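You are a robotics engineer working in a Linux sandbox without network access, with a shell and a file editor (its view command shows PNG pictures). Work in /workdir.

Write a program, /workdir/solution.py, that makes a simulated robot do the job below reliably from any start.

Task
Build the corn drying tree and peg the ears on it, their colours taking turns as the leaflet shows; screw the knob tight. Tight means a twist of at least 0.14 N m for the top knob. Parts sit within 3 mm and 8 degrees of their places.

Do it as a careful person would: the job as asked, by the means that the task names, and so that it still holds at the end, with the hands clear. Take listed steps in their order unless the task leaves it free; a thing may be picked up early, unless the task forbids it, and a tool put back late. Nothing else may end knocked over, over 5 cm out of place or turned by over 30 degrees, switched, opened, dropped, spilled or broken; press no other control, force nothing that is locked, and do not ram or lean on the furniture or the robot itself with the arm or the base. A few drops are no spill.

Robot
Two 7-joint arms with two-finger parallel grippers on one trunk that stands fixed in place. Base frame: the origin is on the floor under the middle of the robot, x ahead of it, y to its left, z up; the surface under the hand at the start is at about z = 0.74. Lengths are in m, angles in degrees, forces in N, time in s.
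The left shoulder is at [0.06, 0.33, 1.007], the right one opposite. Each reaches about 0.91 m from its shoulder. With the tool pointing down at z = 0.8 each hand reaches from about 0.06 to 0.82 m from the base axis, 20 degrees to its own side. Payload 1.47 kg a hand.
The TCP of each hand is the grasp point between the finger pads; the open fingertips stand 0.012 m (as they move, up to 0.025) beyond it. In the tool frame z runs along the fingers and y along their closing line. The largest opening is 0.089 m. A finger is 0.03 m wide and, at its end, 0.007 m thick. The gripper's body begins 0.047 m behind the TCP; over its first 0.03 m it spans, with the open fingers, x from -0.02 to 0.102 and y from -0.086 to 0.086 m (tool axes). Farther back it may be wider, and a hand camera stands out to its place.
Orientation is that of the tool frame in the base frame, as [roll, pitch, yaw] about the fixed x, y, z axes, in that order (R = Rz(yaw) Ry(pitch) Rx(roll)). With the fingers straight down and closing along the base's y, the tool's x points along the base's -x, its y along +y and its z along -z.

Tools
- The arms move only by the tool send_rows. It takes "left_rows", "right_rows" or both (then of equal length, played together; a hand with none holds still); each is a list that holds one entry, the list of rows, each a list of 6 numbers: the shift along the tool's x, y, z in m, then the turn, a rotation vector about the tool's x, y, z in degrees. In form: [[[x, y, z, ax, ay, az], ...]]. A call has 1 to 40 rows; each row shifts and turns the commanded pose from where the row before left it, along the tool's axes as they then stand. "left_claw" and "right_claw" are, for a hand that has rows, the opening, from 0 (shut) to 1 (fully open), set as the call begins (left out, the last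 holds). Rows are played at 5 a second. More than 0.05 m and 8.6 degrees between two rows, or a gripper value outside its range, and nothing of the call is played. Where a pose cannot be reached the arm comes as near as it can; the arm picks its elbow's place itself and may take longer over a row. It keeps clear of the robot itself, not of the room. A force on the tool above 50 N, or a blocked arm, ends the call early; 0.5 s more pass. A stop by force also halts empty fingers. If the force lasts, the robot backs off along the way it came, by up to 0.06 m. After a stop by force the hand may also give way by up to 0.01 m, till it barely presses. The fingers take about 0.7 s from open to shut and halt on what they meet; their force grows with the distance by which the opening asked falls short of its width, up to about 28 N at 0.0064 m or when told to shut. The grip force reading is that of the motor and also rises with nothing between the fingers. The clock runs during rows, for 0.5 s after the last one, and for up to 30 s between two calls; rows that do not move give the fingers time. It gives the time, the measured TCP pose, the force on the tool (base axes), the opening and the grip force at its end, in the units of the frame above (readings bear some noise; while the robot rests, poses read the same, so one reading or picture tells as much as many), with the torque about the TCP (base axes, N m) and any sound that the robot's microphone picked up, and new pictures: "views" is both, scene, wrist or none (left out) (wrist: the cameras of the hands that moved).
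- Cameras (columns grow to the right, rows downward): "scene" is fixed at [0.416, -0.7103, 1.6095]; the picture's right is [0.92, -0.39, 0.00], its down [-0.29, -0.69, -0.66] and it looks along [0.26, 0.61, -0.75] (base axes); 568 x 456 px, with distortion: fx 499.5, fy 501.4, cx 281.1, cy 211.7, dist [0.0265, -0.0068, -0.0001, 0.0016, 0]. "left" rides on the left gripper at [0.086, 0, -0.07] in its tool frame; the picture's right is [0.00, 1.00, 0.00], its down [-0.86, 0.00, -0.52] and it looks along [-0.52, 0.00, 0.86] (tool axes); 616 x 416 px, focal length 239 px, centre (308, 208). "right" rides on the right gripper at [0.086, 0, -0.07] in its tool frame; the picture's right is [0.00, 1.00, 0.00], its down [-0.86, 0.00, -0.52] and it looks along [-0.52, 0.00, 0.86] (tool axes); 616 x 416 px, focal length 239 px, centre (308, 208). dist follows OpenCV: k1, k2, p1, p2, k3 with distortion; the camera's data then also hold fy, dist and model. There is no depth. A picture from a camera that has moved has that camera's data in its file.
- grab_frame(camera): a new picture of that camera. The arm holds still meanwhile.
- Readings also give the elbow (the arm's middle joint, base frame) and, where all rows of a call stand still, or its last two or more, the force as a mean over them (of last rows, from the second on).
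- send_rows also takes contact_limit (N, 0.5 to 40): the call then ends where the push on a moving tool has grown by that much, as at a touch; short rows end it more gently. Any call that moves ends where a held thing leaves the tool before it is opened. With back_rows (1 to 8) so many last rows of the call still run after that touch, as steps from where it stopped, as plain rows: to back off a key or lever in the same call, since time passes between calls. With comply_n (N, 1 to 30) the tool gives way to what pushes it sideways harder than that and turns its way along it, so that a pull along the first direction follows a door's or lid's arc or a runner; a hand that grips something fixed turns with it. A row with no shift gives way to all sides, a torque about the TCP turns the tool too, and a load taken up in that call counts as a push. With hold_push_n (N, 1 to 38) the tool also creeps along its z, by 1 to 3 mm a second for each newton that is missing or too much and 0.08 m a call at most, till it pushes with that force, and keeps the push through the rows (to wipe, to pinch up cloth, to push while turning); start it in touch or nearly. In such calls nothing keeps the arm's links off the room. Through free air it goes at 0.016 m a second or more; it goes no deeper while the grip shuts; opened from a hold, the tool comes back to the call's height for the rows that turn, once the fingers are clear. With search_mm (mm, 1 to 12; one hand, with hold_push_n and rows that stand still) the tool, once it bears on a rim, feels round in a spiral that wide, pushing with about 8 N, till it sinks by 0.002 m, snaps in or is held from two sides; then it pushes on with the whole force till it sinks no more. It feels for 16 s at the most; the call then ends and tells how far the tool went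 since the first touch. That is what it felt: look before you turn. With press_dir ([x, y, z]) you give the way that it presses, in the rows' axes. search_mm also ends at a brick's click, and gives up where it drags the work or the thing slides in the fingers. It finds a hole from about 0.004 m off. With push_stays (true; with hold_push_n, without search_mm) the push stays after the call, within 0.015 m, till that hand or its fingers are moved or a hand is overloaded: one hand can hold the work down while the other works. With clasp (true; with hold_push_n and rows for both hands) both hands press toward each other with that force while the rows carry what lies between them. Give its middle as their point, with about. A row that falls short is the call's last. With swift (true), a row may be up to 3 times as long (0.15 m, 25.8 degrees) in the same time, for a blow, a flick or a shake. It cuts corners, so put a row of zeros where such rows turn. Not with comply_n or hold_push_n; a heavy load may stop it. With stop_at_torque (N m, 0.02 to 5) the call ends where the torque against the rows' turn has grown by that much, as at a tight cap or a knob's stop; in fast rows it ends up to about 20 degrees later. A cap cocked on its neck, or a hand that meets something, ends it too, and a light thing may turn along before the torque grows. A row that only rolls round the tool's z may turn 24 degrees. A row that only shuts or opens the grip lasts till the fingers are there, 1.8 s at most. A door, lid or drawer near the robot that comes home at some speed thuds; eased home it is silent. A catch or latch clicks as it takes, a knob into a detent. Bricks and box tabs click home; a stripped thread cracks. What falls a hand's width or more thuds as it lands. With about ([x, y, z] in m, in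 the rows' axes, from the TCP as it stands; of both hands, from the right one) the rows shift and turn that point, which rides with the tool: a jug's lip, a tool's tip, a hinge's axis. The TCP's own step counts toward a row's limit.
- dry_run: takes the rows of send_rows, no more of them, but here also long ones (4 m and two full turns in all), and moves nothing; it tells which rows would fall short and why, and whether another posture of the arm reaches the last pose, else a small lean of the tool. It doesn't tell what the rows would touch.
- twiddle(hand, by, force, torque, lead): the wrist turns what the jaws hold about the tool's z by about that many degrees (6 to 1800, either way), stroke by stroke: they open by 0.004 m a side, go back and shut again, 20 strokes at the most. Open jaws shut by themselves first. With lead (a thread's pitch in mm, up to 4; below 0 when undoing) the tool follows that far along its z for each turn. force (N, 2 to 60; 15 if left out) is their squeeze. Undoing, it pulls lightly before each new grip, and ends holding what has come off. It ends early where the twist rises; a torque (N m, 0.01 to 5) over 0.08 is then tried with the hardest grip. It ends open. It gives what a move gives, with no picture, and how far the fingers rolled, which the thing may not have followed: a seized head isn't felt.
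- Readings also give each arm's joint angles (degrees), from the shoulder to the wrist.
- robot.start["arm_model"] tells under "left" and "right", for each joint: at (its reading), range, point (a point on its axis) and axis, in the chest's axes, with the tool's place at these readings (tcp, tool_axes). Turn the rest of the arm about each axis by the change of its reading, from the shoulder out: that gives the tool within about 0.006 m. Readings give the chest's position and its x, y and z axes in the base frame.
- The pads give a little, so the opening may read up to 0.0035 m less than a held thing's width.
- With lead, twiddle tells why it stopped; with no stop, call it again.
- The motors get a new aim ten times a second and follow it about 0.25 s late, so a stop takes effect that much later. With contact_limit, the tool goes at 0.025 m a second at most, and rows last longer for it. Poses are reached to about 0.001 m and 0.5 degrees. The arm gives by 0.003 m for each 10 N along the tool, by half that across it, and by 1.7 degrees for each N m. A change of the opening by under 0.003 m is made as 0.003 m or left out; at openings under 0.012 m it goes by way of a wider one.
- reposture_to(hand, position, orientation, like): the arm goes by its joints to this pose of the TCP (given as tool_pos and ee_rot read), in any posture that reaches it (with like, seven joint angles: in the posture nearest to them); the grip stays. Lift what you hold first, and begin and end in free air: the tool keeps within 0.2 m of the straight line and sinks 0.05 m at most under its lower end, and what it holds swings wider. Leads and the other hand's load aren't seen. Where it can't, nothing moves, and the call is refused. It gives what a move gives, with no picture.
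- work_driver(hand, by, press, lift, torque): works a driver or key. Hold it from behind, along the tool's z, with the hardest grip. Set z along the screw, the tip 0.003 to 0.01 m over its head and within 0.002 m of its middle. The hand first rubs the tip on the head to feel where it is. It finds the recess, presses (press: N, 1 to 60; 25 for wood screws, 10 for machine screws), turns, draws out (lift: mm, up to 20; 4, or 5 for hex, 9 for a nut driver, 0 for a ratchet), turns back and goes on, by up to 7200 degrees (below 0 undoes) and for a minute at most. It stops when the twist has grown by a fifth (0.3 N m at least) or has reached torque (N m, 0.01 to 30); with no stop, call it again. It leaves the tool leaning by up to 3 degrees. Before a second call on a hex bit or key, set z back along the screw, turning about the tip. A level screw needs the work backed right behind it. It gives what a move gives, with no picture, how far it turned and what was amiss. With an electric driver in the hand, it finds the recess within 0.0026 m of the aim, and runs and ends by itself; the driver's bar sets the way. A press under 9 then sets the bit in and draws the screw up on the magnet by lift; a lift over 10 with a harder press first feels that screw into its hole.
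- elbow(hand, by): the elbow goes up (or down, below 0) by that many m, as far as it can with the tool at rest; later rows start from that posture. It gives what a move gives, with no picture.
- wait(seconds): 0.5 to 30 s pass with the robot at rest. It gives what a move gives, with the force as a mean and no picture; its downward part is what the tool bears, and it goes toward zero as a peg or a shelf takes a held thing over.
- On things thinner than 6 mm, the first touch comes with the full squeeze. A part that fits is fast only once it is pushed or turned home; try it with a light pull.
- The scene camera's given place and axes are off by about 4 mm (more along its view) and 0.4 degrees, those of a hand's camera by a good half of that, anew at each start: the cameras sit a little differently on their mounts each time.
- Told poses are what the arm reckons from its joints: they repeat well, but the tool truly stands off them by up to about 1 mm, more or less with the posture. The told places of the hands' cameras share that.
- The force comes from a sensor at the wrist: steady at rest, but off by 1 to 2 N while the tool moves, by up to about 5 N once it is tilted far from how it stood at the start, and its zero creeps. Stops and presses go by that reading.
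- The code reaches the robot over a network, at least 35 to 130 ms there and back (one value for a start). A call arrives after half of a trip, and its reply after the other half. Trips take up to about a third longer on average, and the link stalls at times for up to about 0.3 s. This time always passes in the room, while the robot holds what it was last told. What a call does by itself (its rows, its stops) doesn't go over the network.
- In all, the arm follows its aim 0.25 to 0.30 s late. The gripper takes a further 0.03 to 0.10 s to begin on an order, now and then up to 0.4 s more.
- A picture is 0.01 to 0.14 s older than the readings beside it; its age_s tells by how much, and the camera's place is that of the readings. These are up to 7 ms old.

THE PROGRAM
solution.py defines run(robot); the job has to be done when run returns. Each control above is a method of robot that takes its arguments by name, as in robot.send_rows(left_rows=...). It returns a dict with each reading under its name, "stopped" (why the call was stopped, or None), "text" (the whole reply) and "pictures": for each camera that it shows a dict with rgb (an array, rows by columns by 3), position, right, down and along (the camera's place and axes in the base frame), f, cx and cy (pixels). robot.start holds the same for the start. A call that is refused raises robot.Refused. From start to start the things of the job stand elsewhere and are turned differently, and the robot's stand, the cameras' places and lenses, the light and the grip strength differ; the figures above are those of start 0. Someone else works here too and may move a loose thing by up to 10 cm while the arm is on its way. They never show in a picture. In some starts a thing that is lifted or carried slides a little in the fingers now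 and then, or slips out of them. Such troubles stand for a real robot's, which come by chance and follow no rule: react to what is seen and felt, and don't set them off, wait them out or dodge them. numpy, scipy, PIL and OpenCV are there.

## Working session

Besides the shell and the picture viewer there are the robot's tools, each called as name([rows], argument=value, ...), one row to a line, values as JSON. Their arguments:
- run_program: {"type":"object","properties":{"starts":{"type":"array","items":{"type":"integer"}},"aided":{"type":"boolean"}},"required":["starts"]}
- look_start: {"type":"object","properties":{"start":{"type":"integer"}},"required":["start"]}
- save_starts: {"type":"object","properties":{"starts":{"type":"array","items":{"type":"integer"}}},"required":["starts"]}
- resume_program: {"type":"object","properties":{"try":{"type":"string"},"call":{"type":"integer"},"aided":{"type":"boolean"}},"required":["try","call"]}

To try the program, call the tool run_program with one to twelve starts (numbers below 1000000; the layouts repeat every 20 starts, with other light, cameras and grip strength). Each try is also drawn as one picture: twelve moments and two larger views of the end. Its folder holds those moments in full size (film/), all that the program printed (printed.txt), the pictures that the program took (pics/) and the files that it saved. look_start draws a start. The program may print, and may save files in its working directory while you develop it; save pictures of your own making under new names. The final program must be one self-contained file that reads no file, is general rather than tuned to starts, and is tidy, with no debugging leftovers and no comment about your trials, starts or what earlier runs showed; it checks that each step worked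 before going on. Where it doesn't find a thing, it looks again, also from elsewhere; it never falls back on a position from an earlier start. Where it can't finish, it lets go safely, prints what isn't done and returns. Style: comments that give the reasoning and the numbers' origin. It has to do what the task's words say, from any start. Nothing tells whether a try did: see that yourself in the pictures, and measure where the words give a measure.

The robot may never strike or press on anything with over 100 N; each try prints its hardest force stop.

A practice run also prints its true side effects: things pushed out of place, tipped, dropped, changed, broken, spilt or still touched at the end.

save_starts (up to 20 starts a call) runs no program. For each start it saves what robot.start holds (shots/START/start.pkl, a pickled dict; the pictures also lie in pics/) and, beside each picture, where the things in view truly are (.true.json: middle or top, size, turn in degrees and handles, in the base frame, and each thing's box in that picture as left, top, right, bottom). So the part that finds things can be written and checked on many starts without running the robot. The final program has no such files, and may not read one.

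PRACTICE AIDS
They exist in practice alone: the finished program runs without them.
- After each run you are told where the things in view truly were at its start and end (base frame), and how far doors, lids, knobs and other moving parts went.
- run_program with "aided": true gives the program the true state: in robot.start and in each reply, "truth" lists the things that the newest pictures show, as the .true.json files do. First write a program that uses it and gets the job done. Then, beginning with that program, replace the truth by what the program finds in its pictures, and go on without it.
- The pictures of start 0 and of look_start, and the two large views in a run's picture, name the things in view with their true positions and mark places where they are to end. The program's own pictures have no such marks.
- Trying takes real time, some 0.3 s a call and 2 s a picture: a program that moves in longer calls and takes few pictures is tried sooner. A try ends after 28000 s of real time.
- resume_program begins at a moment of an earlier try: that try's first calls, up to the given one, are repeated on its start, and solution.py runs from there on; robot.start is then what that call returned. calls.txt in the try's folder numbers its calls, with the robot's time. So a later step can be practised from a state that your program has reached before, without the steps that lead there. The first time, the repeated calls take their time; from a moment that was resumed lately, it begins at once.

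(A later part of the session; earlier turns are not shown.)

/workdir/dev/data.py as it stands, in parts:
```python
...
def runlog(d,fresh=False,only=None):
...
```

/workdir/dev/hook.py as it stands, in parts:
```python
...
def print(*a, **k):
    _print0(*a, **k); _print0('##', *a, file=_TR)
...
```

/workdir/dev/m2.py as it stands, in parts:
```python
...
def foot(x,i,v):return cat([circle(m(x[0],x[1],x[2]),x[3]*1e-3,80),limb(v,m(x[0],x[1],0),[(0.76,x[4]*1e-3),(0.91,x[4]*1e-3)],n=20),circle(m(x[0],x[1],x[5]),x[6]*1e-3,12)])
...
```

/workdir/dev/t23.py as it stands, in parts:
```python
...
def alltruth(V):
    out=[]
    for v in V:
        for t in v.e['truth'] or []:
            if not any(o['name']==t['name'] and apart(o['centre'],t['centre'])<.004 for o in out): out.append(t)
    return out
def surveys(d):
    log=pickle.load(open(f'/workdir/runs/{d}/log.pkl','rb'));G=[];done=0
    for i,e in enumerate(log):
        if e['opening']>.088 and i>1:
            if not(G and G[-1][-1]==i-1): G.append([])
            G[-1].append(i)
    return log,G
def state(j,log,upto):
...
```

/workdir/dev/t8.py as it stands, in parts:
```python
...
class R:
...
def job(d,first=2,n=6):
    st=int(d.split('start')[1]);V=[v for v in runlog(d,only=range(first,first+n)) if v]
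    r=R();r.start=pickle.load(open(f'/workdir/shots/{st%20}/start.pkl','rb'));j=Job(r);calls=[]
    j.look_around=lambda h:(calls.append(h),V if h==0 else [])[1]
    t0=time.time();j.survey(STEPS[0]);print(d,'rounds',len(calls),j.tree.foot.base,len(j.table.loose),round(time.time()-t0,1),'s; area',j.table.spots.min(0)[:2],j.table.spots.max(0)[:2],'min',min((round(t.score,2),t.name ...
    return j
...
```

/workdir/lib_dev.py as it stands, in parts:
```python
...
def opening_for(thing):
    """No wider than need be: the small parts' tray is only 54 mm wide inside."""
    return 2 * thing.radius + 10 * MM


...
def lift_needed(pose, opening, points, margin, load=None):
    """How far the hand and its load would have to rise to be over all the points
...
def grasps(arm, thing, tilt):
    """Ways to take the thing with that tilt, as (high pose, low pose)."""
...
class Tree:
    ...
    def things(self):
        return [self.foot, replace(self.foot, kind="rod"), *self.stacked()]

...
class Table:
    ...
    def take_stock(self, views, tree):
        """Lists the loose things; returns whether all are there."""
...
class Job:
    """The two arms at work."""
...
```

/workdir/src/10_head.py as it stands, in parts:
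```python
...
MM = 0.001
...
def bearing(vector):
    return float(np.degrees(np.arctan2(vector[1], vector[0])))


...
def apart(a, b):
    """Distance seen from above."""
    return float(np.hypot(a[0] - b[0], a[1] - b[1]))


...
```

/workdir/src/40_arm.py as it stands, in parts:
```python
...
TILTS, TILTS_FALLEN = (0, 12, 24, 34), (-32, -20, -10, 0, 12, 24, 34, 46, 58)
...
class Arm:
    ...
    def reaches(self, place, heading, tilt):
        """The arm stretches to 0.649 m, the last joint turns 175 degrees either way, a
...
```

```bash
cd /workdir && cat src/60_scene.py src/70_job.py
```

```text
# ---------------------------------------------------------------------------
# What is known of the tree and the table
# ---------------------------------------------------------------------------
# The leaflet's steps as (part, None) or (wheel, peg). The large wheel is loose while
# it is filled and tips under a one-sided load, so its ears go on in opposite pairs.
STEPS = [("short spacer", None), ("large wheel", None),
         *(("large wheel", peg) for peg in (0, 4, 2, 6, 1, 5, 3, 7)),
         ("long spacer", None), ("small wheel", None), ("washer", None), ("knob", None),
         *(("small wheel", peg) for peg in (0, 2, 4, 1, 3, 5))]
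MIDDLE, SEARCH_RADIUS = np.array([0.6, 0.0, TABLE]), 0.7    # all that the arms can reach
SEARCH_STEP = 2.5 * MM          # under 2 pixels, seen from a viewpoint


def name_of(step):
    kind, peg = step
    return kind if peg is None else f"{EAR_COLOURS[kind][peg % 2]} ear"


class Tree:
    """The foot, and what has been put on it."""

    def __init__(self, foot):
        self.foot, self.wheels, self.done = foot, {}, []
        self.knob_gap = THREAD_LENGTH

    def target(self, step):
        kind, peg = step
        if peg is not None:
            wheel = self.target((kind, None)).seat
            colour = EAR_COLOURS[kind][peg % 2]
            return Target(Thing("ear", wheel.pads()[peg], wheel.axis, colour=colour), PEG_LENGTH)
        height = TABLE + SEATS[kind] + self.knob_gap * (kind == "knob")
        seat = Thing(kind, at_height(self.foot.base, height),
                     yaw=self.wheels.get("large wheel", self.foot).yaw)
        return Target(self.wheels.get(kind, seat), ROD_TOP - height)

    def stacked(self):
        return [self.target(step).seat for step in self.done]

    def things(self):
        return [self.foot, replace(self.foot, kind="rod"), *self.stacked()]

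    def riders(self, wheel):
        """The ears and bare pegs of a wheel in that pose."""
        return [Thing("ear", pad, wheel.axis, colour=EAR_COLOURS[wheel.kind][peg % 2])
                if (wheel.kind, peg) in self.done else Thing("peg", pad, wheel.axis)
                for peg, pad in enumerate(wheel.pads())]

    def shift_to(self, place):
        shift = at_height(place - self.foot.base, 0)
        self.foot = self.foot.moved(shift)
        self.wheels = {kind: wheel.moved(shift) for kind, wheel in self.wheels.items()}

    def track(self, views, others):
        """Refits the tree by its top wheel or its foot; False if it isn't there."""
        if not self.wheels:
            fit = settle(self.foot, views, [*others, *self.stacked()], shift=(3, 3, 0))
        else:
            wheel = list(self.wheels.values())[-1]
            wheel = replace(wheel, base=at_height(wheel.base, TABLE + SEATS[wheel.kind]))
            fit = settle(wheel, views, [*others, *self.things()], self.riders(wheel),
                         shift=(1.5, 1.5, 0.3), lean=2, reaches=(7, 5, 3, 2, 2))
        if fit.score < FOUND:
            return False
        self.shift_to(fit.middle)
        if self.wheels:
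            self.wheels[fit.kind] = fit
        return True

    def locate(self, views, others):
        """Like `track`, but also finds a tree that someone has moved or turned."""
        views = [view for view in views if view.overlooks(self.foot.base)] or views
        if self.track(views, others):
            return True
        spots = grid(self.foot.base, 0.16, SEARCH_STEP)
        for foot in find(resting("foot"), views, spots, others)[:1]:
            self.shift_to(foot.base)
        masks = [sight_of(self.foot, view, others) for view in views]

        def rating(wheel, spin):
            wheel = replace(wheel, yaw=wheel.yaw + spin)
            ears = [rider for rider in self.riders(wheel) if rider.kind == "ear"]
            return sum(support(thing, views, masks)[0] for thing in (wheel, *ears)) - abs(spin) / 2000

        for kind, wheel in self.wheels.items():
            _, spin = max((rating(wheel, spin), spin) for spin in range(-180, 180, 3))
            self.wheels[kind] = replace(wheel, yaw=wheel.yaw + spin)
        return self.track(views, others)

    def confirm(self, step, views):
        """Counts the step as done if the pictures show its thing in its seat."""
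        seat, others = self.target(step).seat, self.stacked()
        views = [view for view in views if view.overlooks(seat.base)] or views
        if seat.kind in WHEELS:
            masks = [sight_of(seat, view, others) for view in views]
            seat = max((replace(seat, yaw=model.yaw) for model in resting(seat.kind)),
                       key=lambda wheel: support(wheel, views, masks)[0])
        fit = settle(seat, views, others, shift=(1.5, 1.5, 1), lean=2)
        if borne_out(fit, views, others) and np.linalg.norm(fit.middle - seat.middle) < 4 * MM:
            self.done.append(step)
            if seat.kind in WHEELS:
                self.wheels[seat.kind] = fit
        return step in self.done

    def find_knob(self, view):
        """Finds how far down its thread the knob is."""
        home = Thing("knob", at_height(self.foot.base, TABLE + SEATS["knob"]))
        knob = best(settle(home.moved(gap * UP), [view], shift=(0.7, 0.7, 2), reaches=(4, 3, 2, 2))
                    for gap in np.linspace(0, THREAD_LENGTH, 4))
        if not borne_out(knob, [view], []):
            raise Trouble("the knob is not seen on the rod")
        self.knob_gap = knob.base[2] - home.base[2]
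        return knob


class Table:
    """The table's top, what stands around it, and the things still loose on it."""

    def __init__(self):
        self.loose = []
        self.spots = grid(MIDDLE, SEARCH_RADIUS, SEARCH_STEP)   # where things are looked for
        self.scenery = np.zeros((0, 3))
        self.covered = None         # the spots that are not bare wood, but for the foot's
        self.homes = []             # flat places on the trays

    def find_edges(self, views):
        """The top ends where the wood does: at its front edge, and at the wall on the left."""
        spots = grid(MIDDLE, SEARCH_RADIUS, SEARCH_STEP)
        wood, seen = wood_votes(views, [view.clear for view in views], spots)
        top = spots[wood > 0.3 * seen]
        if len(top) < 1000:
            return
        front = np.percentile(top[:, 0], 3) - 25 * MM   # specks of the floor look like wood too
        wall = np.percentile(top[:, 1], 99.7)
        self.spots = spots[(spots[:, 0] > front) & (spots[:, 1] < wall)]
        if seen[spots[:, 1] > wall + 30 * MM].any():
            self.scenery = np.array([(x, wall, TABLE + 0.3) for x in np.arange(0.2, 1, 0.02)])

    def take_stock(self, views, tree):
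        """Lists the loose things; returns whether all are there."""
        wanted = Counter(name_of(step) for step in STEPS if step not in tree.done)
        matches, doubtful = [], wanted
        for lying in (False, True):     # only what isn't clearly seen standing is sought lying
            for name in doubtful:
                matches += find(resting(name, lying), views, self.spots, tree.things())
            matches = distinct(matches)
            doubtful = wanted - Counter(match.name for match in matches if match.score > 0.5)
        stock = [match for name, count in wanted.items()
                 for match in [match for match in matches if match.name == name][:count]]
        fits = [place_exactly(thing, views, stock + tree.things()) for thing in stock]
        self.loose = [fit for fit in fits if fit.score > FOUND]
        return len(self.loose) == wanted.total()

    def chart(self, views, foot):
        """Notes what stays where it is: the trays and the leaflet."""
        spots = grid(MIDDLE, SEARCH_RADIUS, 5 * MM)
        wood, seen = wood_votes(views, [view.clear for view in views], spots)
        beside_foot = np.hypot(*(spots - foot.base).T[:2]) > foot.radius + 9 * MM
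        covered = spots[(wood <= 0.3 * seen) & beside_foot]
        self.covered = KDTree(covered[:, :2])
        self.homes = [thing for thing in self.loose if thing.kind != "ear"]
        wheels = [thing.base for thing in self.homes if thing.kind in WHEELS]
        for x, y, _ in sorted(wheels, key=lambda base: base[0])[-1:]:
            # The leaflet leans back on its stand, from 0.12 m behind the farther wheel on.
            leaflet = np.array([(x + 0.11 + rise / 2, y + aside, TABLE + rise)
                                for rise in np.arange(0.02, 0.25, 0.03)
                                for aside in np.arange(-0.24, 0.34, 0.03)])
            # Whatever lies to the right of the wheels' tray is no part of the kit.
            clutter = covered[(covered[:, 1] < y - 0.18) & (covered[:, 0] > x - 0.2)][::11]
            self.scenery = np.vstack([self.scenery, leaflet, clutter + 50 * MM * UP])
            self.spots = self.spots[(self.spots[:, 0] < x + 0.15) | (self.spots[:, 1] > y + 0.34)]

    def free_spots(self, thing, points):
        """Flat places to put the thing on, with room for the fingers around them."""
        if thing.kind in WHEELS:
            spots = [home.base for home in self.homes if home.kind == thing.kind]
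        else:       # bare wood, and where parts have stood on the trays
            spots = [spot for spot in grid(MIDDLE, SEARCH_RADIUS, 30 * MM)
                     if self.covered.query(spot[:2])[0] > 40 * MM]
            for home in self.homes:
                spots += list(grid(home.base, 65 * MM * (home.kind in WHEELS), 30 * MM))
        room = KDTree(points[:, :2])
        return [spot for spot in spots if room.query(spot[:2])[0] > 42 * MM]


# ---------------------------------------------------------------------------
# The job
# ---------------------------------------------------------------------------
# Poses of the left hand, mirrored for the right: together the viewpoints show each
# spot of the table from several sides.
VIEWPOINTS = [(0.54, 0.07, 10), (0.66, 0.3, 20), (0.4, 0.28, 5)]    # x, y, tilt
VIEW_HEIGHT = 1.03
TWIST = 0.23                    # N m: the 0.14 asked for, and more for the wrist sensor's error
TRIES = 6


class Job:
    """The two arms at work."""

    def __init__(self, robot):
        self.mishaps = (Trouble, robot.Refused)
        self.arms = [Arm(robot, "left"), Arm(robot, "right")]
        self.table, self.tree, self.tight = Table(), None, False
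        self.failed_grips = []

    # ----- moving and looking

    def obstacles(self, but=None):
        things = self.table.loose + (self.tree.things() if self.tree else [])
        return np.vstack([self.table.scenery,
                          *(thing.surface for thing in things if thing is not but)])

    def go(self, arm, pose, opening=None, look=False):
        """Takes the hand over everything to the pose."""
        arm.untwist()
        start = arm.shifted(0)
        way = way_over([start, arm.eased(*start), arm.eased(*pose), pose],
                       max(opening or 0, arm.opening), self.obstacles(), arm.load)
        arm.move(*way, opening=opening, look=look)
        arm.keep_elbow_up()

    def rest(self, arm):
        if apart(arm.place, REST[arm.side]) > 0.02:
            self.go(arm, (REST[arm.side], 0, 0))

    def travel(self, arm, pose, opening=None, look=False):
        """Like `go`, with the other hand out of the way first."""
        self.rest(self.arms[arm is self.arms[0]])
        self.go(arm, pose, opening, look)

    def look_around(self, heading):
        for arm in sorted(self.arms, key=lambda arm: abs(arm.place[1])):
            for x, y, tilt in VIEWPOINTS:
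                place = np.array([x, arm.sign * y, VIEW_HEIGHT])
                self.travel(arm, (place, arm.sign * heading, tilt), FULL_OPENING, look=True)
                yield arm.view

    def survey(self, step):
        """Finds the tree, whether the step's thing has got onto it, and all that is still
        loose. What is missing is looked for again from other sides."""
        views = []
        for heading in (0, -50, 35):
            views += self.look_around(heading)
            if not self.tree:
                self.table.find_edges(views)
                for foot in find(resting("foot"), views, self.table.spots)[:1]:
                    self.tree = Tree(foot)
            found = self.tree and self.tree.locate(views, [])
            if found and step not in self.tree.done:
                self.tree.confirm(step, views)
            if found and self.table.take_stock(views, self.tree):
                break
        if not found:
            raise Trouble("the tree is not to be seen")
        if not self.table.covered:
            self.table.chart(views, self.tree.foot)

    # ----- taking and putting

    def grips(self, thing):
        """The easiest grip on the thing for each arm and tilt, as (cost, arm, thing,
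        high pose, low pose)."""
        def shunned(low):       # after a grip has failed, another one is preferred
            return sum(4 for place, heading, _ in self.failed_grips
                       if apart(place, low[0]) < 15 * MM and abs(wrap(heading - low[1], 180)) < 25)

        points, grips = self.obstacles(but=thing), []
        for arm, tilt in itertools.product(self.arms, TILTS_FALLEN if thing.lean > UPRIGHT else TILTS):
            choices = [(shunned(low), high, low) for high, low in grasps(arm, thing, tilt)]
            grasp = easiest(arm, choices, opening_for(thing), points)
            if grasp:           # near things first, and each hand on its own side
                cost = grasp[0] + apart(arm.place, thing.base) - 4 * arm.sign * thing.base[1]
                grips.append((cost, arm, thing, *grasp[1:]))
        return grips

    def plan(self, grips, target):
        """Of the grips, the one that brings its thing to the target most easily, or None."""
        plans = []
        for cost, arm, thing, high, low in grips:
            load = Load(thing, low[0], tool_axes(*low[1:]))
            put = placing(arm, load, target, self.obstacles(but=thing))
            if put:
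                plans.append((cost + put[0], arm, thing, high, low))
        return min(plans, key=lambda plan: plan[0])[1:] if plans else None

    def pick(self, arm, thing, high, low):
        """Looks at the thing from close by and grips it."""
        self.failed_grips.append(low)
        self.travel(arm, high, opening_for(thing), look=True)
        others = [other for other in self.table.loose + self.tree.things() if other is not thing]
        seen = find_again(thing, arm.view, others)
        if not borne_out(seen, [arm.view], others):
            raise Trouble(f"the {thing.name} is no longer where it was")
        if arm.reach_down(high, low, seen.middle - thing.middle) > min(6 * MM, thing.height / 4):
            raise Trouble(f"the fingers met something beside the {thing.name}")
        arm.set_opening(0)
        # The pads give by up to 3.5 mm, and an ear is slimmer toward its tip.
        if not -5 * MM < arm.opening - 2 * thing.radius < 3 * MM:
            arm.set_opening(opening_for(thing))
            raise Trouble(f"the fingers did not close on the {thing.name}")
        closing = arm.axes[:, 1]    # along this line the fingers have centred it
        arm.load = Load(seen.moved(closing * ((arm.place - seen.middle) @ closing)),
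                        arm.place, arm.axes)
        self.table.loose.remove(thing)
        self.failed_grips.pop()

    def line_up(self, arm, target_now):
        """Holds the load over its target till both are seen where they are taken to be;
        returns the pose to let go in."""
        for _ in range(4):
            choice = placing(arm, arm.load, target_now(), self.obstacles())
            if not choice:
                break
            _, high, planned = choice
            self.travel(arm, high, look=True)
            held = arm.find_load()
            if target_now().pin and not self.tree.locate([arm.view], [held, *self.table.loose]):
                raise Trouble("the tree is not where it was")
            _, low = target_now().poses(arm.load, high[1])
            if apart(low[0], planned[0]) < 6 * MM and abs(low[2] - planned[2]) < 6:
                return low
        raise Trouble(f"the {arm.load.thing.name} cannot be put in place with this grip")

    def put(self, arm, target_now):
        """Brings the load to the target, lets go and withdraws; returns it as it then stands."""
        for _ in range(3):
            pose = self.line_up(arm, target_now)
            if arm.lower(target_now(), pose):
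                thing, arm.load = arm.load.at(arm.place, arm.axes), None
                arm.set_opening(opening_for(thing))
                self.withdraw(arm, thing)
                return thing
            arm.move(target_now().poses(arm.load, arm.heading)[0], step=10 * MM)
        raise Trouble(f"the {arm.load.thing.name} does not go down to its seat")

    def withdraw(self, arm, thing):
        """Lifts the open fingers straight off the thing, and off the rod, and looks."""
        top = thing.extent[1]
        if apart(thing.base, self.tree.foot.base) < 20 * MM:
            top = max(top, ROD_TOP)
        rise = top + 20 * MM + finger_drop(arm.tilt) - arm.aim[2]
        arm.move(arm.shifted(max(rise, 0) * UP), step=20 * MM, look=True)

    def routes(self, thing):
        """Halts on the table, those on the way to the tree first: a place to stand the
        thing on, or else one to lay it on before it is stood up there."""
        spots = self.table.free_spots(thing, self.obstacles(but=thing))
        spots.sort(key=lambda spot: apart(spot, thing.middle) + apart(spot, self.tree.foot.base))
        stands = [Target(replace(thing, base=spot, axis=UP)) for spot in spots]
        return [[stand] for stand in stands] + [
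            [Target(stand.seat.laid(direction)), stand]
            for stand in stands for direction in range(0, 360, 30) if thing.kind not in WHEELS]

    def set_down(self, arm, halt):
        thing = self.put(arm, lambda: halt)
        self.table.loose.append(replace(halt.seat, yaw=thing.yaw))

    def bring_closer(self, things, target):
        """Takes one of the things to the first halt of a route that leads to the target."""
        for thing in things:
            grips = self.grips(thing)
            for route in self.routes(thing):
                plan = self.plan(grips, route[0])
                if plan and all(self.plan(self.grips(halt.seat), after)
                                for halt, after in zip(route, [*route[1:], target])):
                    self.pick(*plan)
                    self.set_down(plan[0], route[0])
                    return
        raise Trouble(f"no {target.seat.name} can be taken" if things
                      else f"no {target.seat.name} is to be seen")

    def let_go(self):
        """Leaves both hands empty, with what they held put down on the table."""
        for arm in self.arms:
            if arm.load and arm.opening < arm.load.thing.radius:
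                arm.load = None
            if arm.load:
                halts = (halt for halt, *_ in self.routes(arm.load.at(arm.place, arm.axes))
                         if placing(arm, arm.load, halt, self.obstacles()))
                for halt in itertools.islice(halts, 1):
                    self.set_down(arm, halt)

    # ----- the steps

    def better_place(self):
        """Where the foot can be slid to so that the arms reach all of the tree and the
        large wheel is clear of the loose things; None if it stands about as well as it can."""
        foot, (left, right) = self.tree.foot, self.arms
        later = [thing for thing in self.table.loose if (thing.kind, None) not in STEPS[:2]]

        def drawback(spot):
            # The left arm is at full stretch over the far pegs, the right one over the
            # knob; a hand needs 40 mm beside the wheel.
            nearest = min((apart(spot, thing.middle) for thing in later), default=1.0)
            return sum(max(excess, 0) for excess in (
                apart(spot, left.shoulder) - 0.7, apart(spot, right.shoulder) - 0.66,
                spot[1] - 0.1, 0.15 - nearest))

        def room(spot):         # along the way there; a speck or two on the chart don't count
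            way = np.linspace(foot.base, spot, 6)[1:, :2]
            return self.table.covered.query(way, k=[3])[0].min() - foot.radius

        worth_it = drawback(foot.base) - 12 * MM
        spots = [spot for spot in grid(foot.base, 0.15, 5 * MM)
                 if drawback(spot) < worth_it and room(spot) > 2 * MM]
        return min(spots, key=lambda spot: 5 * drawback(spot) + apart(spot, foot.base), default=None)

    def slide_foot(self, spot):
        """The foot is too heavy to carry. Pushed by a finger's face on its rod, and
        eased upward, it slides without tipping."""
        foot, opening = self.tree.foot, 40 * MM
        high, low = (at_height(foot.base, ROD_TOP + rise) for rise in (45 * MM, -39 * MM))
        shift, points = spot - foot.base, beside(self.obstacles(), foot.base)
        for arm in reversed(self.arms):
            choices = [(8 * abs(level(heading) @ unit(shift)), (high, heading, tilt), (low, heading, tilt))
                       for heading in headings_at(arm, low, 10) for tilt in TILTS[:3]
                       if arm.reaches(low + shift, heading, tilt)]
            choice = easiest(arm, choices, opening, np.vstack([points, points - shift]))
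            if choice:
                break
        else:
            return
        self.travel(arm, choice[1], opening, look=True)
        if not self.tree.locate([arm.view], self.table.loose) or apart(self.tree.foot.base, low) > 5 * MM:
            raise Trouble("the foot is no longer where it was")
        arm.reach_down(*choice[1:], self.tree.foot.base - foot.base)
        arm.set_opening(0)
        if arm.opening > 4 * MM:
            way = [arm.shifted(2 * MM * UP), arm.shifted(shift + 2 * MM * UP), arm.shifted(shift)]
            arm.play(arm.rows_through(way, 6 * MM))
        arm.set_opening(opening)
        self.tree.shift_to(arm.place)
        self.withdraw(arm, self.tree.foot)
        if not self.tree.locate([arm.view], self.table.loose):
            raise Trouble("the foot did not come along")

    def add(self, step):
        """Puts that step's thing on the tree and sees that it sits there."""
        if not self.tree.wheels:
            spot = self.better_place()
            if spot is not None:
                self.slide_foot(spot)
        target = self.tree.target(step)
        for _ in range(4):
            things = [thing for thing in self.table.loose if thing.name == name_of(step)]
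            plan = self.plan([grip for thing in things if thing.lean <= UPRIGHT
                              for grip in self.grips(thing)], target)
            if plan:
                break
            self.bring_closer(things, target)
        else:
            raise Trouble(f"no {name_of(step)} can be brought to the tree")
        arm = plan[0]
        self.pick(*plan)
        thing = self.put(arm, lambda: self.tree.target(step))
        if thing.kind == "ear":     # the wheel has tipped under it
            self.tree.track([arm.view], [thing, *self.table.loose])
        if not self.tree.confirm(step, [arm.view]):
            raise Trouble(f"the {thing.name} is not seen in its seat")

    def tighten(self):
        """Screws the knob down till the wrist feels the twist, and sees that it is down."""
        knob = self.tree.target(("knob", None)).seat
        points = beside(self.obstacles(), knob.base)
        for arm in sorted(self.arms, key=lambda arm: apart(arm.place, knob.base)):
            choices = [(0.0, *poses) for poses in grasps(arm, knob, 0)]
            grasp = easiest(arm, choices, opening_for(knob), points)
            if grasp:
                break
        else:
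            raise Trouble("the knob is out of reach")
        _, high, low = grasp
        self.travel(arm, high, opening_for(knob), look=True)
        if arm.reach_down(high, low, self.tree.find_knob(arm.view).base - knob.base) > 3 * MM:
            raise Trouble("the fingers met something beside the knob")
        for _ in range(5):          # ten turns, where six take it down its thread
            arm.command("twiddle", by=720, lead=THREAD_PITCH, torque=TWIST)
            if arm.reply["stopped"]:
                break
        twisted = "torque asked" in (arm.reply["stopped"] or "")
        self.withdraw(arm, knob)
        self.tree.find_knob(arm.view)
        if not twisted or self.tree.knob_gap > 2.5 * MM:
            raise Trouble("the knob is not screwed home")
        self.tight = True

    def insist(self, step):
        """Does the step; after a mishap takes stock and tries again."""
        for attempt in range(TRIES):
            try:
                if attempt or not self.tree:
                    self.let_go()
                    self.survey(step)
                if step not in self.tree.done:
                    self.add(step)
                if step[0] == "knob":
                    self.tighten()
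                return True
            except self.mishaps as mishap:
                print(f"Mishap: {mishap}")
        return False

    def work(self):
        for step in STEPS:
            # The tree can be finished with an ear short, but not without a part.
            if not self.insist(step) and step[1] is None:
                break
        for clear_up in (self.let_go, *(partial(self.rest, arm) for arm in self.arms)):
            try:
                clear_up()
            except self.mishaps as mishap:
                print(f"Mishap: {mishap}")
        missing = [name_of(step) for step in STEPS if not self.tree or step not in self.tree.done]
        if missing:
            print(f"Not done: still to go on the tree: {', '.join(missing)}.")
        if not self.tight:
            print("Not done: the knob is not tight.")
        if self.tight and not missing:
            print("Done: the tree is built, the knob is tight and all ears are pegged.")


def run(robot):
    Job(robot).work()
```

```bash
cd /workdir && sed -n 68,152p src/20_view.py; cat build.sh dev/hook.py dev/drop.py dev/t23.py dev/t8.py dev/data.py
```

```text
    def clear_of(self, things):
        """1 where neither the hand nor one of the things is in the picture."""
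        mask = self.clear.copy()
        for thing in things:
            self._blank(mask, contour(thing, self.eye, 32), 2)
        return mask


def sample(image, pixels):
    """Image values at pixel places of any shape; 0 outside the image."""
    flat = np.clip(pixels, -1e4, 1e4).astype(np.float32).reshape(-1, 2)
    padded = np.zeros((len(flat) // 256 + 1, 256, 2), np.float32)   # remap wants a 2-D map
    padded.reshape(-1, 2)[:len(flat)] = flat
    values = cv2.remap(image, padded, None, cv2.INTER_LINEAR)
    channels = image.shape[2:]
    return values.reshape(-1, *channels)[:len(flat)].reshape(*pixels.shape[:-1], *channels)


def contour(thing, eye, count):
    """Evenly spread points on a turned shape that form its outline from `eye`."""
    heights, radii = PROFILES[thing.kind].T
    sight = eye - thing.base
    eye_height = sight @ thing.axis
    toward = sight - eye_height * thing.axis + [1e-7, 0, 0]
    eye_radius = np.linalg.norm(toward)
    toward /= eye_radius
    # On each cone of the profile the line of sight grazes at one angle round the
    # axis; between two cones the outline runs along their common rim.
    slopes = np.diff(radii) / np.diff(heights)
    grazing = (radii[:-1] + slopes * (eye_height - heights[:-1])) / eye_radius
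    angles = np.r_[0.0 if eye_height > heights[0] else np.pi,
                   np.arccos(np.clip(grazing, -1, 1)),
                   np.pi if eye_height > heights[-1] else 0.0]
    arcs = np.linspace(angles[:-1], angles[1:], 17, axis=1).ravel()
    rims = np.repeat(np.arange(len(heights)), 17)
    on_outline = np.flatnonzero((arcs > 1e-6) & (arcs < np.pi - 1e-6))
    keep = slice(on_outline[0] - 1, on_outline[-1] + 2)
    arcs, rims = np.r_[arcs[keep], -arcs[keep][::-1]], np.r_[rims[keep], rims[keep][::-1]]
    points = (thing.base + np.outer(heights[rims], thing.axis)
              + np.outer(radii[rims] * np.cos(arcs), toward)
              + np.outer(radii[rims] * np.sin(arcs), np.cross(thing.axis, toward)))
    run = np.r_[0, np.cumsum(np.linalg.norm(np.diff(unit(points - eye), axis=0), axis=1))]
    wanted = (np.arange(count) + 0.5) / count * run[-1]
    return np.column_stack([np.interp(wanted, run, column) for column in points.T])


def closed(points):
    """A closed line as rows of (point, direction)."""
    return np.stack([points, unit(np.roll(points, -1, 0) - np.roll(points, 1, 0))], axis=1)


def straight(start, end, count):
    points = np.linspace(start, end, count)
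    return np.stack([points, np.broadcast_to(unit(points[-1] - points[0]), points.shape)], axis=1)


def wheel_edges(wheel):
    """Edges of the upper faces of a wheel's spokes and pads."""
    reach = WHEELS[wheel.kind][1]
    pad = closed(ring(np.array([reach, 0, PAD_HEIGHT]), UP, PAD_RADIUS, 20))
    pieces = [pad[pad[:, 0, 0] > reach - 0.85 * PAD_RADIUS]]
    for y in (-SPOKE_HALF_WIDTH, SPOKE_HALF_WIDTH):
        pieces.append(straight([20 * MM, y, PAD_HEIGHT], [reach - 13 * MM, y, PAD_HEIGHT],
                               round((reach - 33 * MM) / (4 * MM))))
    arm = np.vstack(pieces)
    spokes = wheel.spokes()
    frames = np.stack([spokes, np.cross(wheel.axis, spokes),
                       np.broadcast_to(wheel.axis, spokes.shape)], axis=1)
    edges = (arm[None] @ frames[:, None]).reshape(-1, 2, 3)
    edges[:, 0] += wheel.base
    return edges


def finger_edges(view):
    """The fingers' straight outline edges (measured in mm with the jaws open)."""
    pieces = []
    for side in (1, -1):
        for start, end, count in (((11, 0, 10.4), (-11, 0, 10.4), 14),       # pad's end
                                  ((-14.3, 0, 6), (-14.3, 0, -22), 20),      # pad's far side
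                                  ((15, 2.5, 10.5), (15, 6, 10.5), 8),       # tip
                                  ((15, 7.75, 7), (15, 7.75, -4), 12),       # back, thin part
                                  ((15, 8.7, -10), (15, 8.7, -26), 16)):     # back, thick part
            ends = np.array([start, end]) * MM + [0, view.opening / 2, finger_advance(view.opening)]
            pieces.append(straight(*view.from_tool(ends * [1, side, 1]), count))
#!/bin/sh
# ./build.sh [final]
cat src/*.py > lib_dev.py
if [ "$1" = final ]; then cat src/*.py > solution.py; else cat src/*.py $1 dev/hook.py > solution.py; fi
python3 -m py_compile solution.py && wc -l solution.py


# ---- dev logging ----
import pickle as _pk, sys as _sys, time as _tm
np.set_printoptions(precision=4, suppress=True, linewidth=200)
_LOG = []; _TR = open('trace.txt', 'w'); _T0 = _tm.time()
_read0 = Arm._read
def _who():
    f = _sys._getframe(2); n = []
    while f:
        if f.f_code.co_filename.endswith('solution.py') and f.f_code.co_name not in ('run', 'play', '<lambda>', '_read1'): n.append(f.f_code.co_name)
        f = f.f_back
    return '/'.join(n[::-1][-4:])
def _read1(s, reply):
    _read0(s, reply); who = _who(); pic = reply['pictures'].get(s.side); tag = ''
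    if pic is not None:
        tag = 'PIC%d' % len(_LOG); s.view.index = len(_LOG)
        _LOG.append(dict(side=s.side, who=who, pic={k: v for k, v in pic.items() if k != 'rgb'}, opening=s.opening, mount=s.mount, time=reply['time'], truth=reply.get('truth'), fits=[]))
    extra = [l[:110] for l in reply['text'].split('\n') if not l.startswith(('time', 'left_', 'right_', 'chest', 'left joints', 'right joints'))]
    _TR.write(f"{reply['time']} {s.side[0]} {who} {(s.place*1000).round(1)} h{s.heading:.0f} t{s.tilt:.0f} w{s.opening*1000:.1f} F{s.force} Tz{s.torque[2]} q{s.joints.round().astype(int).tolist()} e{(np.array(reply[s.side+'_elbow'])*100).round().astype(int).tolist()} {tag} {' | '.join(extra)}\n"); _TR.flush()
Arm._read = _read1
_print0 = print
def print(*a, **k):
    _print0(*a, **k); _print0('##', *a, file=_TR)
if 'settle' in globals():
    _settle0 = settle
    def settle(thing, views, *a, **k):
        r = _settle0(thing, views, *a, **k)
        if hasattr(views[-1], 'index'):
            _LOG[views[-1].index]['fits'].append((vars(replace(thing)), vars(replace(r))))
        _TR.write(f"      fit {_sys._getframe(1).f_code.co_name} {r.name} {(r.base*1000).round(1)} d{((r.base-thing.base)*1000).round(1)} ax{np.degrees(r.axis[:2]).round(1)} yaw{r.yaw:.1f} s{r.score:.2f} n{len(views)}\n")
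        return r
_run0 = run
def run(robot):
    try: _run0(robot)
    finally:
        _pk.dump(_LOG, open('log.pkl', 'wb')); print('real', round(_tm.time() - _T0), 'cpu', round(_tm.process_time()), 'pics', len(_LOG)); _TR.flush()


# ---- dev: open the fingers on the way, to practise the recovery ----
_move0 = Arm.move; _rng = []; _dropped = Counter()
P_DROP = dict(ear=0.25)
def _move1(s, *poses, step=0.04, **o):
    import sys
    if not _rng: _rng.append(np.random.default_rng(int(abs(s.robot.start['left_tool_pos'][0]) * 1e4)))
    r = _rng[0]; f = sys._getframe(1); names = []
    while f: names.append(f.f_code.co_name); f = f.f_back
    if s.load and names[0] == 'go' and 'set_down' not in names and apart(s.place, poses[-1][0]) > 0.05 \
            and _dropped[s.load.thing.name] < (2 if s.load.thing.kind == 'ear' else 1) and r.random() < P_DROP.get(s.load.thing.kind, 0):
        rows = s.rows_through(poses, step); k = r.integers(2, len(rows) + 1); _dropped[s.load.thing.name] += 1
        s.play(rows[:k]); s.play(rows[k:k + 2] + [STILL], s.opening + 4 * MM); print('DROP', s.load.thing.name, s.place.round(2), s.reply['time']); s.set_opening(0)
        raise Trouble('dev drop')
    return _move0(s, *poses, step=step, **o)
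Arm.move = _move1
TRIES = 3
# offline: replay each survey of a drop run; compare fallen things with the truth; plan the recovery
from t8 import *
import re
def alltruth(V):
    out=[]
    for v in V:
        for t in v.e['truth'] or []:
            if not any(o['name']==t['name'] and apart(o['centre'],t['centre'])<.004 for o in out): out.append(t)
    return out
def surveys(d):
    log=pickle.load(open(f'/workdir/runs/{d}/log.pkl','rb'));G=[];done=0
    for i,e in enumerate(log):
        if e['opening']>.088 and i>1:
            if not(G and G[-1][-1]==i-1): G.append([])
            G[-1].append(i)
    return log,G
def state(j,log,upto):
    j.tree.done=[];j.tree.wheels={};L=open(j.dir+'/trace.txt').read();L=L[:L.index(f' PIC{upto} ')]
    for m in re.finditer(r'fit (confirm|track) (.*?) \[(.*?)\] .* yaw(\S+) s(\S+)',L):
        if float(m[5])<.5: continue
        b=np.array([float(x) for x in m[3].split()])/1000;n=m[2]
        if n=='foot' or n in WHEELS: j.tree.shift_to(b)
        if n in WHEELS: j.tree.wheels[n]=Thing(n,b,yaw=float(m[4]))
        if m[1]=='confirm':
            c=[s for s in STEPS if name_of(s)==n and s not in j.tree.done and (s[1] is None or s[0] in j.tree.wheels)]
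            if c: j.tree.done.append(min(c,key=lambda s:apart(j.tree.target(s).seat.base,b)))
def tryplan(j,t):
    step=next(s for s in STEPS if name_of(s)==t.name and s not in j.tree.done);tg=j.tree.target(step);out=[];keep=list(j.table.loose)
    j.pick=lambda a,th,hi,lo:(out.append(f'{a.side[0]} h{lo[1]:.0f} t{lo[2]}'),j.table.loose.remove(th))
    j.set_down=lambda a,h:(out.append(f"{'bed' if h.seat.lying else 'stand'}{h.seat.middle[:2].round(2)}"),j.table.loose.append(h.seat))
    t0=time.time()
    try:
        for _ in range(3):
            if t.lean>UPRIGHT: j.bring_closer([t],tg);t=j.table.loose[-1]
    except Trouble as e: out.append(f'FAIL grips={len(j.grips(t))}')
    j.table.loose=keep
    return ' '.join(out)+f' {time.time()-t0:.0f}s'
if __name__=='__main__':
  for d in sys.argv[1:]:
    log,G=surveys(d);j=job(d);j.dir='/workdir/runs/'+d;known=[]
    for g in G[1:]:
        V=[v for v in runlog(d,only=g[:6]) if v];T=[t for t in alltruth(V) if t['tilt']>12 and not any(apart(k,t['centre'])<.004 for k in known)]
        if not T: continue
        state(j,log,g[0]);ok=j.table.take_stock(V,j.tree)
        for t in T:
            known.append(t['centre']);m=[x for x in j.table.loose if apart(x.middle,t['centre'])<.015]
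            print(' ',g[0],t['name'],t['centre'],t['tilt'],'all' if ok else 'short','->',*(f"d{((x.middle-t['centre'])*1000).round()} lean{x.lean:.0f} s{x.score:.2f} "+tryplan(j,x) for x in m),flush=True)
from data import *
class R:
    Refused=KeyError
def job(d,first=2,n=6):
    st=int(d.split('start')[1]);V=[v for v in runlog(d,only=range(first,first+n)) if v]
    r=R();r.start=pickle.load(open(f'/workdir/shots/{st%20}/start.pkl','rb'));j=Job(r);calls=[]
    j.look_around=lambda h:(calls.append(h),V if h==0 else [])[1]
    t0=time.time();j.survey(STEPS[0]);print(d,'rounds',len(calls),j.tree.foot.base,len(j.table.loose),round(time.time()-t0,1),'s; area',j.table.spots.min(0)[:2],j.table.spots.max(0)[:2],'min',min((round(t.score,2),t.name) for t in j.table.loose))
    return j
if __name__=='__main__':
  for d in sys.argv[1:]:
    j=job(d);t0=time.time();s=j.better_place();print('  better',s,round(time.time()-t0,1))
    if s is not None:j.tree.shift_to(s)
    t0=time.time()
    for step in STEPS:
        tg=j.tree.target(step);p=j.plan([t for t in j.table.loose if t.name==tg.seat.name],tg)
        if p:
            a,t,hi,lo=p;L=Load(t,lo[0],tool_axes(*lo[1:]));put=placing(a,L,tg,j.obstacles(t));j.table.loose.remove(t)
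            print(f' {tg.seat.name[:3]} {a.side[0]} h{lo[1]:.0f} t{lo[2]}>h{put[2][1]:.0f} c{put[0]:.1f}'+'',end=' |')
        else: print('  NONE',step,end=' |')
        if tg.seat.kind in WHEELS:j.tree.wheels[tg.seat.kind]=tg.seat
        j.tree.done.append(step)
    print(round(time.time()-t0))
    k=j.tree.target(('knob',None)).seat;print('  knob reach',[bool(easiest(a,grasps(a,k,0),opening_for(k),np.zeros((0,3)))) for a in j.arms],round(apart(k.base,j.arms[1].shoulder),3))
import sys,pickle,json,glob,os,time
sys.path.insert(0,'/workdir');sys.path.insert(0,'/workdir/dev')
os.system(f'cat /workdir/src/*.py > /tmp/lib{os.getpid()}; cmp -s /tmp/lib{os.getpid()} /workdir/lib_dev.py || cp /tmp/lib{os.getpid()} /workdir/lib_dev.py; rm /tmp/lib{os.getpid()}')
from lib_dev import *
import lib_dev
from PIL import Image
from mont import mont
np.set_printoptions(precision=3,suppress=True,linewidth=200)
def shot(n):
    s=pickle.load(open(f'/workdir/shots/{n}/start.pkl','rb'));out={};truth={}
    for f in glob.glob(f'/workdir/shots/{n}/pics/*.true.json'):
        j=json.load(open(f))
        for t in (j['things'] if isinstance(j,dict) else j): truth[t['name']]=t
    for side in('left','right'):
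        v=View(s['pictures'][side],s[side+'_gripper_width'],np.zeros(3));v.rgb=np.array(s['pictures'][side]['rgb']);v.side=side;out[side]=v
    return out,truth
def runlog(d,fresh=False,only=None):
    d=d if os.path.isdir(d) else sorted(glob.glob('/workdir/runs/'+d))[-1]
    log=pickle.load(open(d+'/log.pkl','rb'));files={s:sorted(glob.glob(f'{d}/pics/*_{s}.png'),key=lambda f:int(os.path.basename(f).split('_')[0])) for s in('left','right')}
    mounts={s:np.zeros(3) for s in files};views=[]
    for i,e in enumerate(log):
        f=files[e['side']].pop(0)
        if only is not None and i not in only: views.append(None);continue
        rgb=np.array(Image.open(f).convert('RGB'))
        v=View({**e['pic'],'rgb':rgb},e['opening'],mounts[e['side']] if fresh else e['mount'][:3]);v.rgb=rgb;v.side=e['side'];v.e=e;v.index=i;v.file=f;views.append(v)
    return views
def draw(v,things,s=1,col=(0,255,255),im=None,text=True):
    im=cv2.resize(v.rgb,None,fx=s,fy=s,interpolation=cv2.INTER_CUBIC) if im is None else im
    for t in things:
        e=edges_of(t,v) if isinstance(t,Thing) else t
        p=(v.project(e[:,0])+0.5)*s-0.5
        for q in p:
            x,y=int(round(q[0])),int(round(q[1]))
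            if 0<=x<im.shape[1] and 0<=y<im.shape[0]: im[y:y+(2 if s>=3 else 1),x:x+(2 if s>=3 else 1)]=col
        if text and isinstance(t,Thing) and np.abs(p).max()<1e4: cv2.putText(im,f'{t.name[:3]}{t.score:.2f}'.replace('0.','.'),tuple(int(a) for a in p.max(0)),0,0.35,col,1)
    return im
NAMES={'drying tree foot':'foot','short spacer':'short spacer','long spacer':'long spacer','large peg wheel':'large wheel','small peg wheel':'small wheel','brass collar':'washer','top knob':'knob'}
def tothing(t):
    n=t['name'];b=np.array([*t['centre'][:2],t['foot_top_z'][0]])
    if 'corn ear' in n: return Thing('ear',b,colour=n.split()[0])
    if n in NAMES: return Thing(NAMES[n],b,yaw=t['yaw'])
def truths(lst):
    out=[]
    for t in lst:
        x=tothing(t)
        if x and not any(o.kind==x.kind and apart(o.base,x.base)<0.005 for o in out): out.append(x)
    return out
def shottruth(n):
    l=[]
    for f in glob.glob(f'/workdir/shots/{n}/pics/*.true.json'):
        j=json.load(open(f));l+=(j['things'] if isinstance(j,dict) else j)
    return truths(l)
```

```bash
cd /workdir && ls runs | tail -22 | tr '\n' ' '; nproc; (cd dev && (python3 t23.py 011_start60 011_start61 011_start63 011_start65 > /tmp/a.txt 2>&1 & python3 t23.py 011_start68 011_start69 011_start74 011_start77 > /tmp/b.txt 2>&1; wait)); cat /tmp/a.txt /tmp/b.txt
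```

```text
008_start39 009_start24 010_start32 010_start33 010_start34 010_start35 010_start38 010_start42 010_start43 010_start47 010_start49 010_start51 010_start56 010_start59 011_start60 011_start61 011_start63 011_start65 011_start68 011_start69 011_start74 011_start77 2
011_start60 rounds 1 [ 0.616 -0.099  0.74 ] 20 17.5 s; area [ 0.367 -0.698] [1.297 0.625] min (np.float64(0.85), 'cream ear')
  36 red corn ear [0.736, 0.033, 0.755] 95 all -> d[-0. -1. -2.] lean95 s0.89 FAIL grips=0 0s
011_start61 rounds 1 [0.68  0.008 0.74 ] 20 15.5 s; area [ 0.342 -0.698] [1.295 0.688] min (np.float64(0.85), 'cream ear')
011_start63 rounds 1 [0.501 0.068 0.74 ] 20 18.0 s; area [ 0.22  -0.698] [1.295 0.685] min (np.float64(0.83), 'knob')
  24 yellow corn ear [0.517, -0.041, 0.755] 95 all -> d[-1.  1.  1.] lean95 s0.75 FAIL grips=0 0s
  46 red corn ear [0.461, 0.223, 0.763] 77 all -> d[-1.  1. -1.] lean75 s0.89 FAIL grips=0 0s
  82 red corn ear [0.485, 0.236, 0.76] 88 all -> d[-0. -0. -1.] lean87 s0.90 l h-58 t12 bed[0.63 0.18] l h30 t-32 stand[0.63 0.18] 14s
011_start65 rounds 1 [ 0.643 -0.039  0.74 ] 20 15.0 s; area [ 0.32  -0.698] [1.297 0.672] min (np.float64(0.83), 'knob')
011_start68 rounds 1 [ 0.515 -0.11   0.74 ] 20 18.0 s; area [ 0.27  -0.698] [1.297 0.62 ] min (np.float64(0.84), 'cream ear')
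  18 yellow corn ear [0.45, -0.029, 0.754] 95 all -> d[-0. -2.  1.] lean95 s0.73 FAIL grips=0 0s
011_start69 rounds 1 [ 0.682 -0.177  0.74 ] 20 17.7 s; area [ 0.362 -0.698] [1.297 0.525] min (np.float64(0.84), 'cream ear')
  24 yellow corn ear [0.496, -0.068, 0.755] 95 all -> d[1. 1. 1.] lean94 s0.78 FAIL grips=0 0s
  54 yellow corn ear [0.558, 0.05, 0.759] 95 all -> d[ 0.  2. -2.] lean94 s0.91 FAIL grips=0 1s
  61 red corn ear [0.491, 0.116, 0.758] 95 all -> d[-1.  0. -4.] lean96 s0.90 r h-44 t0 bed[ 0.63 -0.27] r h-90 t-32 stand[ 0.63 -0.27] 7s
011_start74 rounds 1 [0.589 0.015 0.74 ] 20 27.0 s; area [ 0.305 -0.698] [1.292 0.688] min (np.float64(0.85), 'washer')
  10 short spacer [0.58, 0.196, 0.753] 90 short ->
011_start77 rounds 1 [ 0.681 -0.129  0.74 ] 20 12.7 s; area [ 0.365 -0.698] [1.297 0.575] min (np.float64(0.65), 'washer')
  17 yellow corn ear [0.661, 0.076, 0.759] 94 all -> d[ 2. -1. -3.] lean91 s0.76 FAIL grips=0 0s
  24 yellow corn ear [0.849, 0.148, 0.755] 95 all -> d[ 2.  2. -0.] lean90 s0.63 FAIL grips=0 0s
  64 red corn ear [0.742, 0.199, 0.759] 95 short -> d[ 1.  1. -2.] lean97 s0.87 l h97 t-32 stand[0.75 0.  ] 0s
  71 red corn ear [0.594, 0.014, 0.755] 95 all -> d[ 2.  1. -0.] lean94 s0.75 FAIL grips=0 0s
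```

```bash
cd /workdir && cat > dev/t24.py <<'EOF'
# offline: cache the scene states with a fallen thing, for quick planner experiments
from t23 import *
import copy
out=[]
for d in sys.argv[2:]:
    log,G=surveys(d);j=job(d);j.dir='/workdir/runs/'+d;known=[]
    for g in G[1:]:
        V=[v for v in runlog(d,only=g[:6]) if v];T=[t for t in alltruth(V) if t['tilt']>12 and not any(apart(k,t['centre'])<.004 for k in known)]
        if not T: continue
        state(j,log,g[0]);ok=j.table.take_stock(V,j.tree)
        for t in T:
            known.append(t['centre']);m=[i for i,x in enumerate(j.table.loose) if apart(x.middle,t['centre'])<.015]
            out.append(copy.deepcopy(dict(d=d,g=g,truth=t,m=m,table=j.table,tree=j.tree)))
pickle.dump(out,open(sys.argv[1],'wb'))
EOF
cd dev && (python3 t24.py /tmp/s1.pkl 011_start60 011_start63 011_start68 > /tmp/a.txt 2>&1 & python3 t24.py /tmp/s2.pkl 011_start69 011_start74 011_start77 > /tmp/b.txt 2>&1; wait); tail -n 2 /tmp/a.txt /tmp/b.txt | cut -c1-150
cat > t25.py <<'EOF'
from t23 import *
def load(*fs):
    for f in fs:
        for s in pickle.load(open(f,'rb')):
            st=int(s['d'].split('start')[1]);r=R();r.start=pickle.load(open(f'/workdir/shots/{st%20}/start.pkl','rb'));j=Job(r);j.table,j.tree=s['table'],s['tree']
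            yield s,j
if __name__=='__main__':
  for s,j in load(*sys.argv[1:]):
    if not s['m']: continue
    t=j.table.loose[s['m'][0]];why=Counter()
    for a in j.arms:
        for tilt in TILTS_FALLEN:
            for hi,lo in grasps(a,t,tilt):
                if not(a.reaches(*lo) and a.reaches(*hi)): why[a.side[0]+' reach']+=1;continue
                b=[o.name+('*' if o not in j.table.loose else '') for o in j.table.loose+j.tree.things() if o is not t and lift_needed(lo,opening_for(t),o.surface,1.5*MM)>0]
                why[a.side[0]+' '+','.join(sorted(set(b)))]+=1
    print(s['d'],s['g'][0],t.name,t.middle,f'dir{bearing(t.axis):.0f} from foot {apart(t.middle,j.tree.foot.base):.3f} at {bearing(t.middle-j.tree.foot.base):.0f}',len(j.tree.done),dict(why))
EOF
python3 t25.py /tmp/s1.pkl /tmp/s2.pkl
```

```text
==> /tmp/a.txt <==
011_start63 rounds 1 [0.501 0.068 0.74 ] 20 20.0 s; area [ 0.22  -0.698] [1.295 0.685] min (np.float64(0.83), 'knob')
011_start68 rounds 1 [ 0.515 -0.11   0.74 ] 20 16.8 s; area [ 0.27  -0.698] [1.297 0.62 ] min (np.float64(0.84), 'cream ear')

==> /tmp/b.txt <==
011_start74 rounds 1 [0.589 0.015 0.74 ] 20 30.8 s; area [ 0.305 -0.698] [1.292 0.688] min (np.float64(0.85), 'washer')
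011_start77 rounds 1 [ 0.681 -0.129  0.74 ] 20 12.9 s; area [ 0.365 -0.698] [1.297 0.575] min (np.float64(0.65), 'washer')
011_start60 36 red ear [0.736 0.032 0.753] dir39 from foot 0.176 at 48 9 {'l reach': 12, 'l large wheel*,red ear*,yellow ear*': 1, 'l large wheel*,red ear*': 1, 'l red ear*': 1, 'l large wheel*,red ear*,rod*,yellow ear*': 3, 'r reach': 17, 'r red ear*': 1}
011_start63 24 yellow ear [ 0.516 -0.04   0.756] dir-133 from foot 0.108 at -83 5 {'l foot*,large wheel*': 5, 'l large wheel*': 5, 'l foot*': 5, 'l reach': 2, 'l large wheel*,yellow ear*': 1, 'r reach': 13, 'r large wheel*': 1, 'r foot*,large wheel*': 2, 'r foot*': 2}
011_start63 46 red ear [0.46  0.224 0.762] dir-65 from foot 0.162 at 105 8 {'l cream ear,large wheel*,purple ear,rod*,yellow ear*': 1, 'l purple ear': 8, 'l purple ear,yellow ear*': 4, 'l reach': 5, 'r reach': 18}
011_start63 82 red ear [0.485 0.236 0.759] dir-58 from foot 0.168 at 96 15 {'l cream ear,knob*,large wheel*,purple ear*,red ear*,small wheel*,yellow ear*': 1, 'l ': 6, 'l cream ear,large wheel*,purple ear*,red ear*,small wheel*,yellow ear*': 1, 'l reach': 8, 'l purple ear*,red ear*,small wheel*': 1, 'l red ear*': 1, 'r reach': 18}
011_start68 18 yellow ear [ 0.45  -0.031  0.755] dir62 from foot 0.102 at 129 3 {'l large wheel*': 4, 'l foot*,large wheel*': 12, 'l reach': 2, 'r large wheel*': 1, 'r reach': 13, 'r foot*,large wheel*': 4}
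011_start69 24 yellow ear [ 0.497 -0.067  0.756] dir-121 from foot 0.117 at 152 4 {'l reach': 4, 'l large wheel*': 13, 'l large wheel*,purple ear,red ear': 1, 'r reach': 13, 'r large wheel*': 5}
011_start69 54 yellow ear [0.558 0.052 0.757] dir-86 from foot 0.179 at 103 7 {'l large wheel*,purple ear,red ear,red ear*,yellow ear*': 1, 'l cream ear,purple ear': 5, 'l large wheel*,purple ear,red ear,yellow ear*': 1, 'l purple ear,red ear,yellow ear*': 3, 'l purple ear': 2, 'l purple ear,red ear': 2, 'l purple ear,yellow ear*': 1, 'l large wheel*,purple ear,red ear,red ear*,rod*,yellow ear*': 2, 'l reach': 1, 'r large wheel*,purple ear,red ear,red ear*,yellow ear*': 1, 'r reach': 4, 'r large wheel*,purple ear,red ear,yellow ear*': 1, 'r cream ear,purple ear': 1, 'r purple ear,red ear,yellow ear*': 3, 'r purple ear': 2, 'r purple ear,red ear': 2, 'r purple ear,yellow ear*': 1, 'r large wheel*,purple ear,red ear,red ear*,rod*,yellow ear*': 3}
011_start69 61 red ear [0.49  0.116 0.754] dir136 from foot 0.264 at 115 7 {'l reach': 14, 'l cream ear,purple ear,red ear,yellow ear': 1, 'l cream ear': 2, 'l ': 1, 'r reach': 8, 'r cream ear,purple ear,red ear,yellow ear': 1, 'r cream ear': 4, 'r ': 2, 'r cream ear,purple ear': 2, 'r cream ear,purple ear,red ear,red ear*,yellow ear': 1}
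011_start77 17 yellow ear [0.663 0.075 0.756] dir-179 from foot 0.176 at 77 2 {'l reach': 14, 'l cream ear': 4, 'r cream ear,large wheel*,purple ear,red ear': 2, 'r reach': 10, 'r cream ear': 4, 'r cream ear,large wheel*,red ear': 2}
011_start77 24 yellow ear [0.851 0.15  0.755] dir24 from foot 0.338 at 47 2 {'l reach': 16, 'l red ear': 1, 'l red ear,yellow ear': 1, 'r reach': 18}
011_start77 64 red ear [0.743 0.2   0.757] dir97 from foot 0.317 at 68 5 {'l ': 7, 'l reach': 8, 'l purple ear': 3, 'r reach': 18}
011_start77 71 red ear [0.596 0.015 0.755] dir9 from foot 0.114 at 105 5 {'l reach': 5, 'l foot*,large wheel*': 9, 'l foot*,large wheel*,red ear,red ear*': 3, 'l foot*,large wheel*,red ear*': 1, 'r reach': 14, 'r foot*,large wheel*': 3, 'r foot*,large wheel*,red ear,red ear*': 1}
```

```bash
cd /workdir/dev && cat t19.py; python3 t19.py $(ls ../runs | grep -E '^0(08|10|11)') 2>&1 | cut -c1-260
```

```text
import sys,glob,re,numpy as np
for run in sys.argv[1:]:
  for d in sorted(glob.glob(f'/workdir/runs/{run}_start*')):
    out=[];name=None;first=False;k=0;L=open(d+'/trace.txt').read().split('\n')
    for i,l in enumerate(L):
        m=re.search(r'fit place_exactly (.*?) \[(.*?)\].* n1$',l)
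        if m: name=m[1];z0=float(m[2].split()[2])
        m=re.match(r'([\d.]+) \w (\S+) \[(.*?)\] h.* w(\S+)',l)
        if m:
            z=float(m[3].split()[2]);t=float(m[1])
            if 'pick/set_opening' in m[2] and 'pick/set_opening' not in L[i-1]: off=z0-z;first=True;t0=t;k+=1
            if 'left the tool' in l or (i+1<len(L) and 'slipped' in L[i+1]): out.append(f'#{k} {name} OUT {t-t0:.1f}s');first=False
        m=re.search(r'fit exactly (.*?) \[(.*?)\] d.* ax\[(.*?)\]',l)
        if m and first and 'fit exactly' not in L[i+1]:
            first=False;dz=float(m[2].split()[2])-z-off;a=np.hypot(*map(float,m[3].split()))
            if abs(dz)>2.5 or a>5: out.append(f'#{k} {name} {dz:.0f}mm {a:.0f}deg')
    if out: print(run,d[-2:],'; '.join(out))
```

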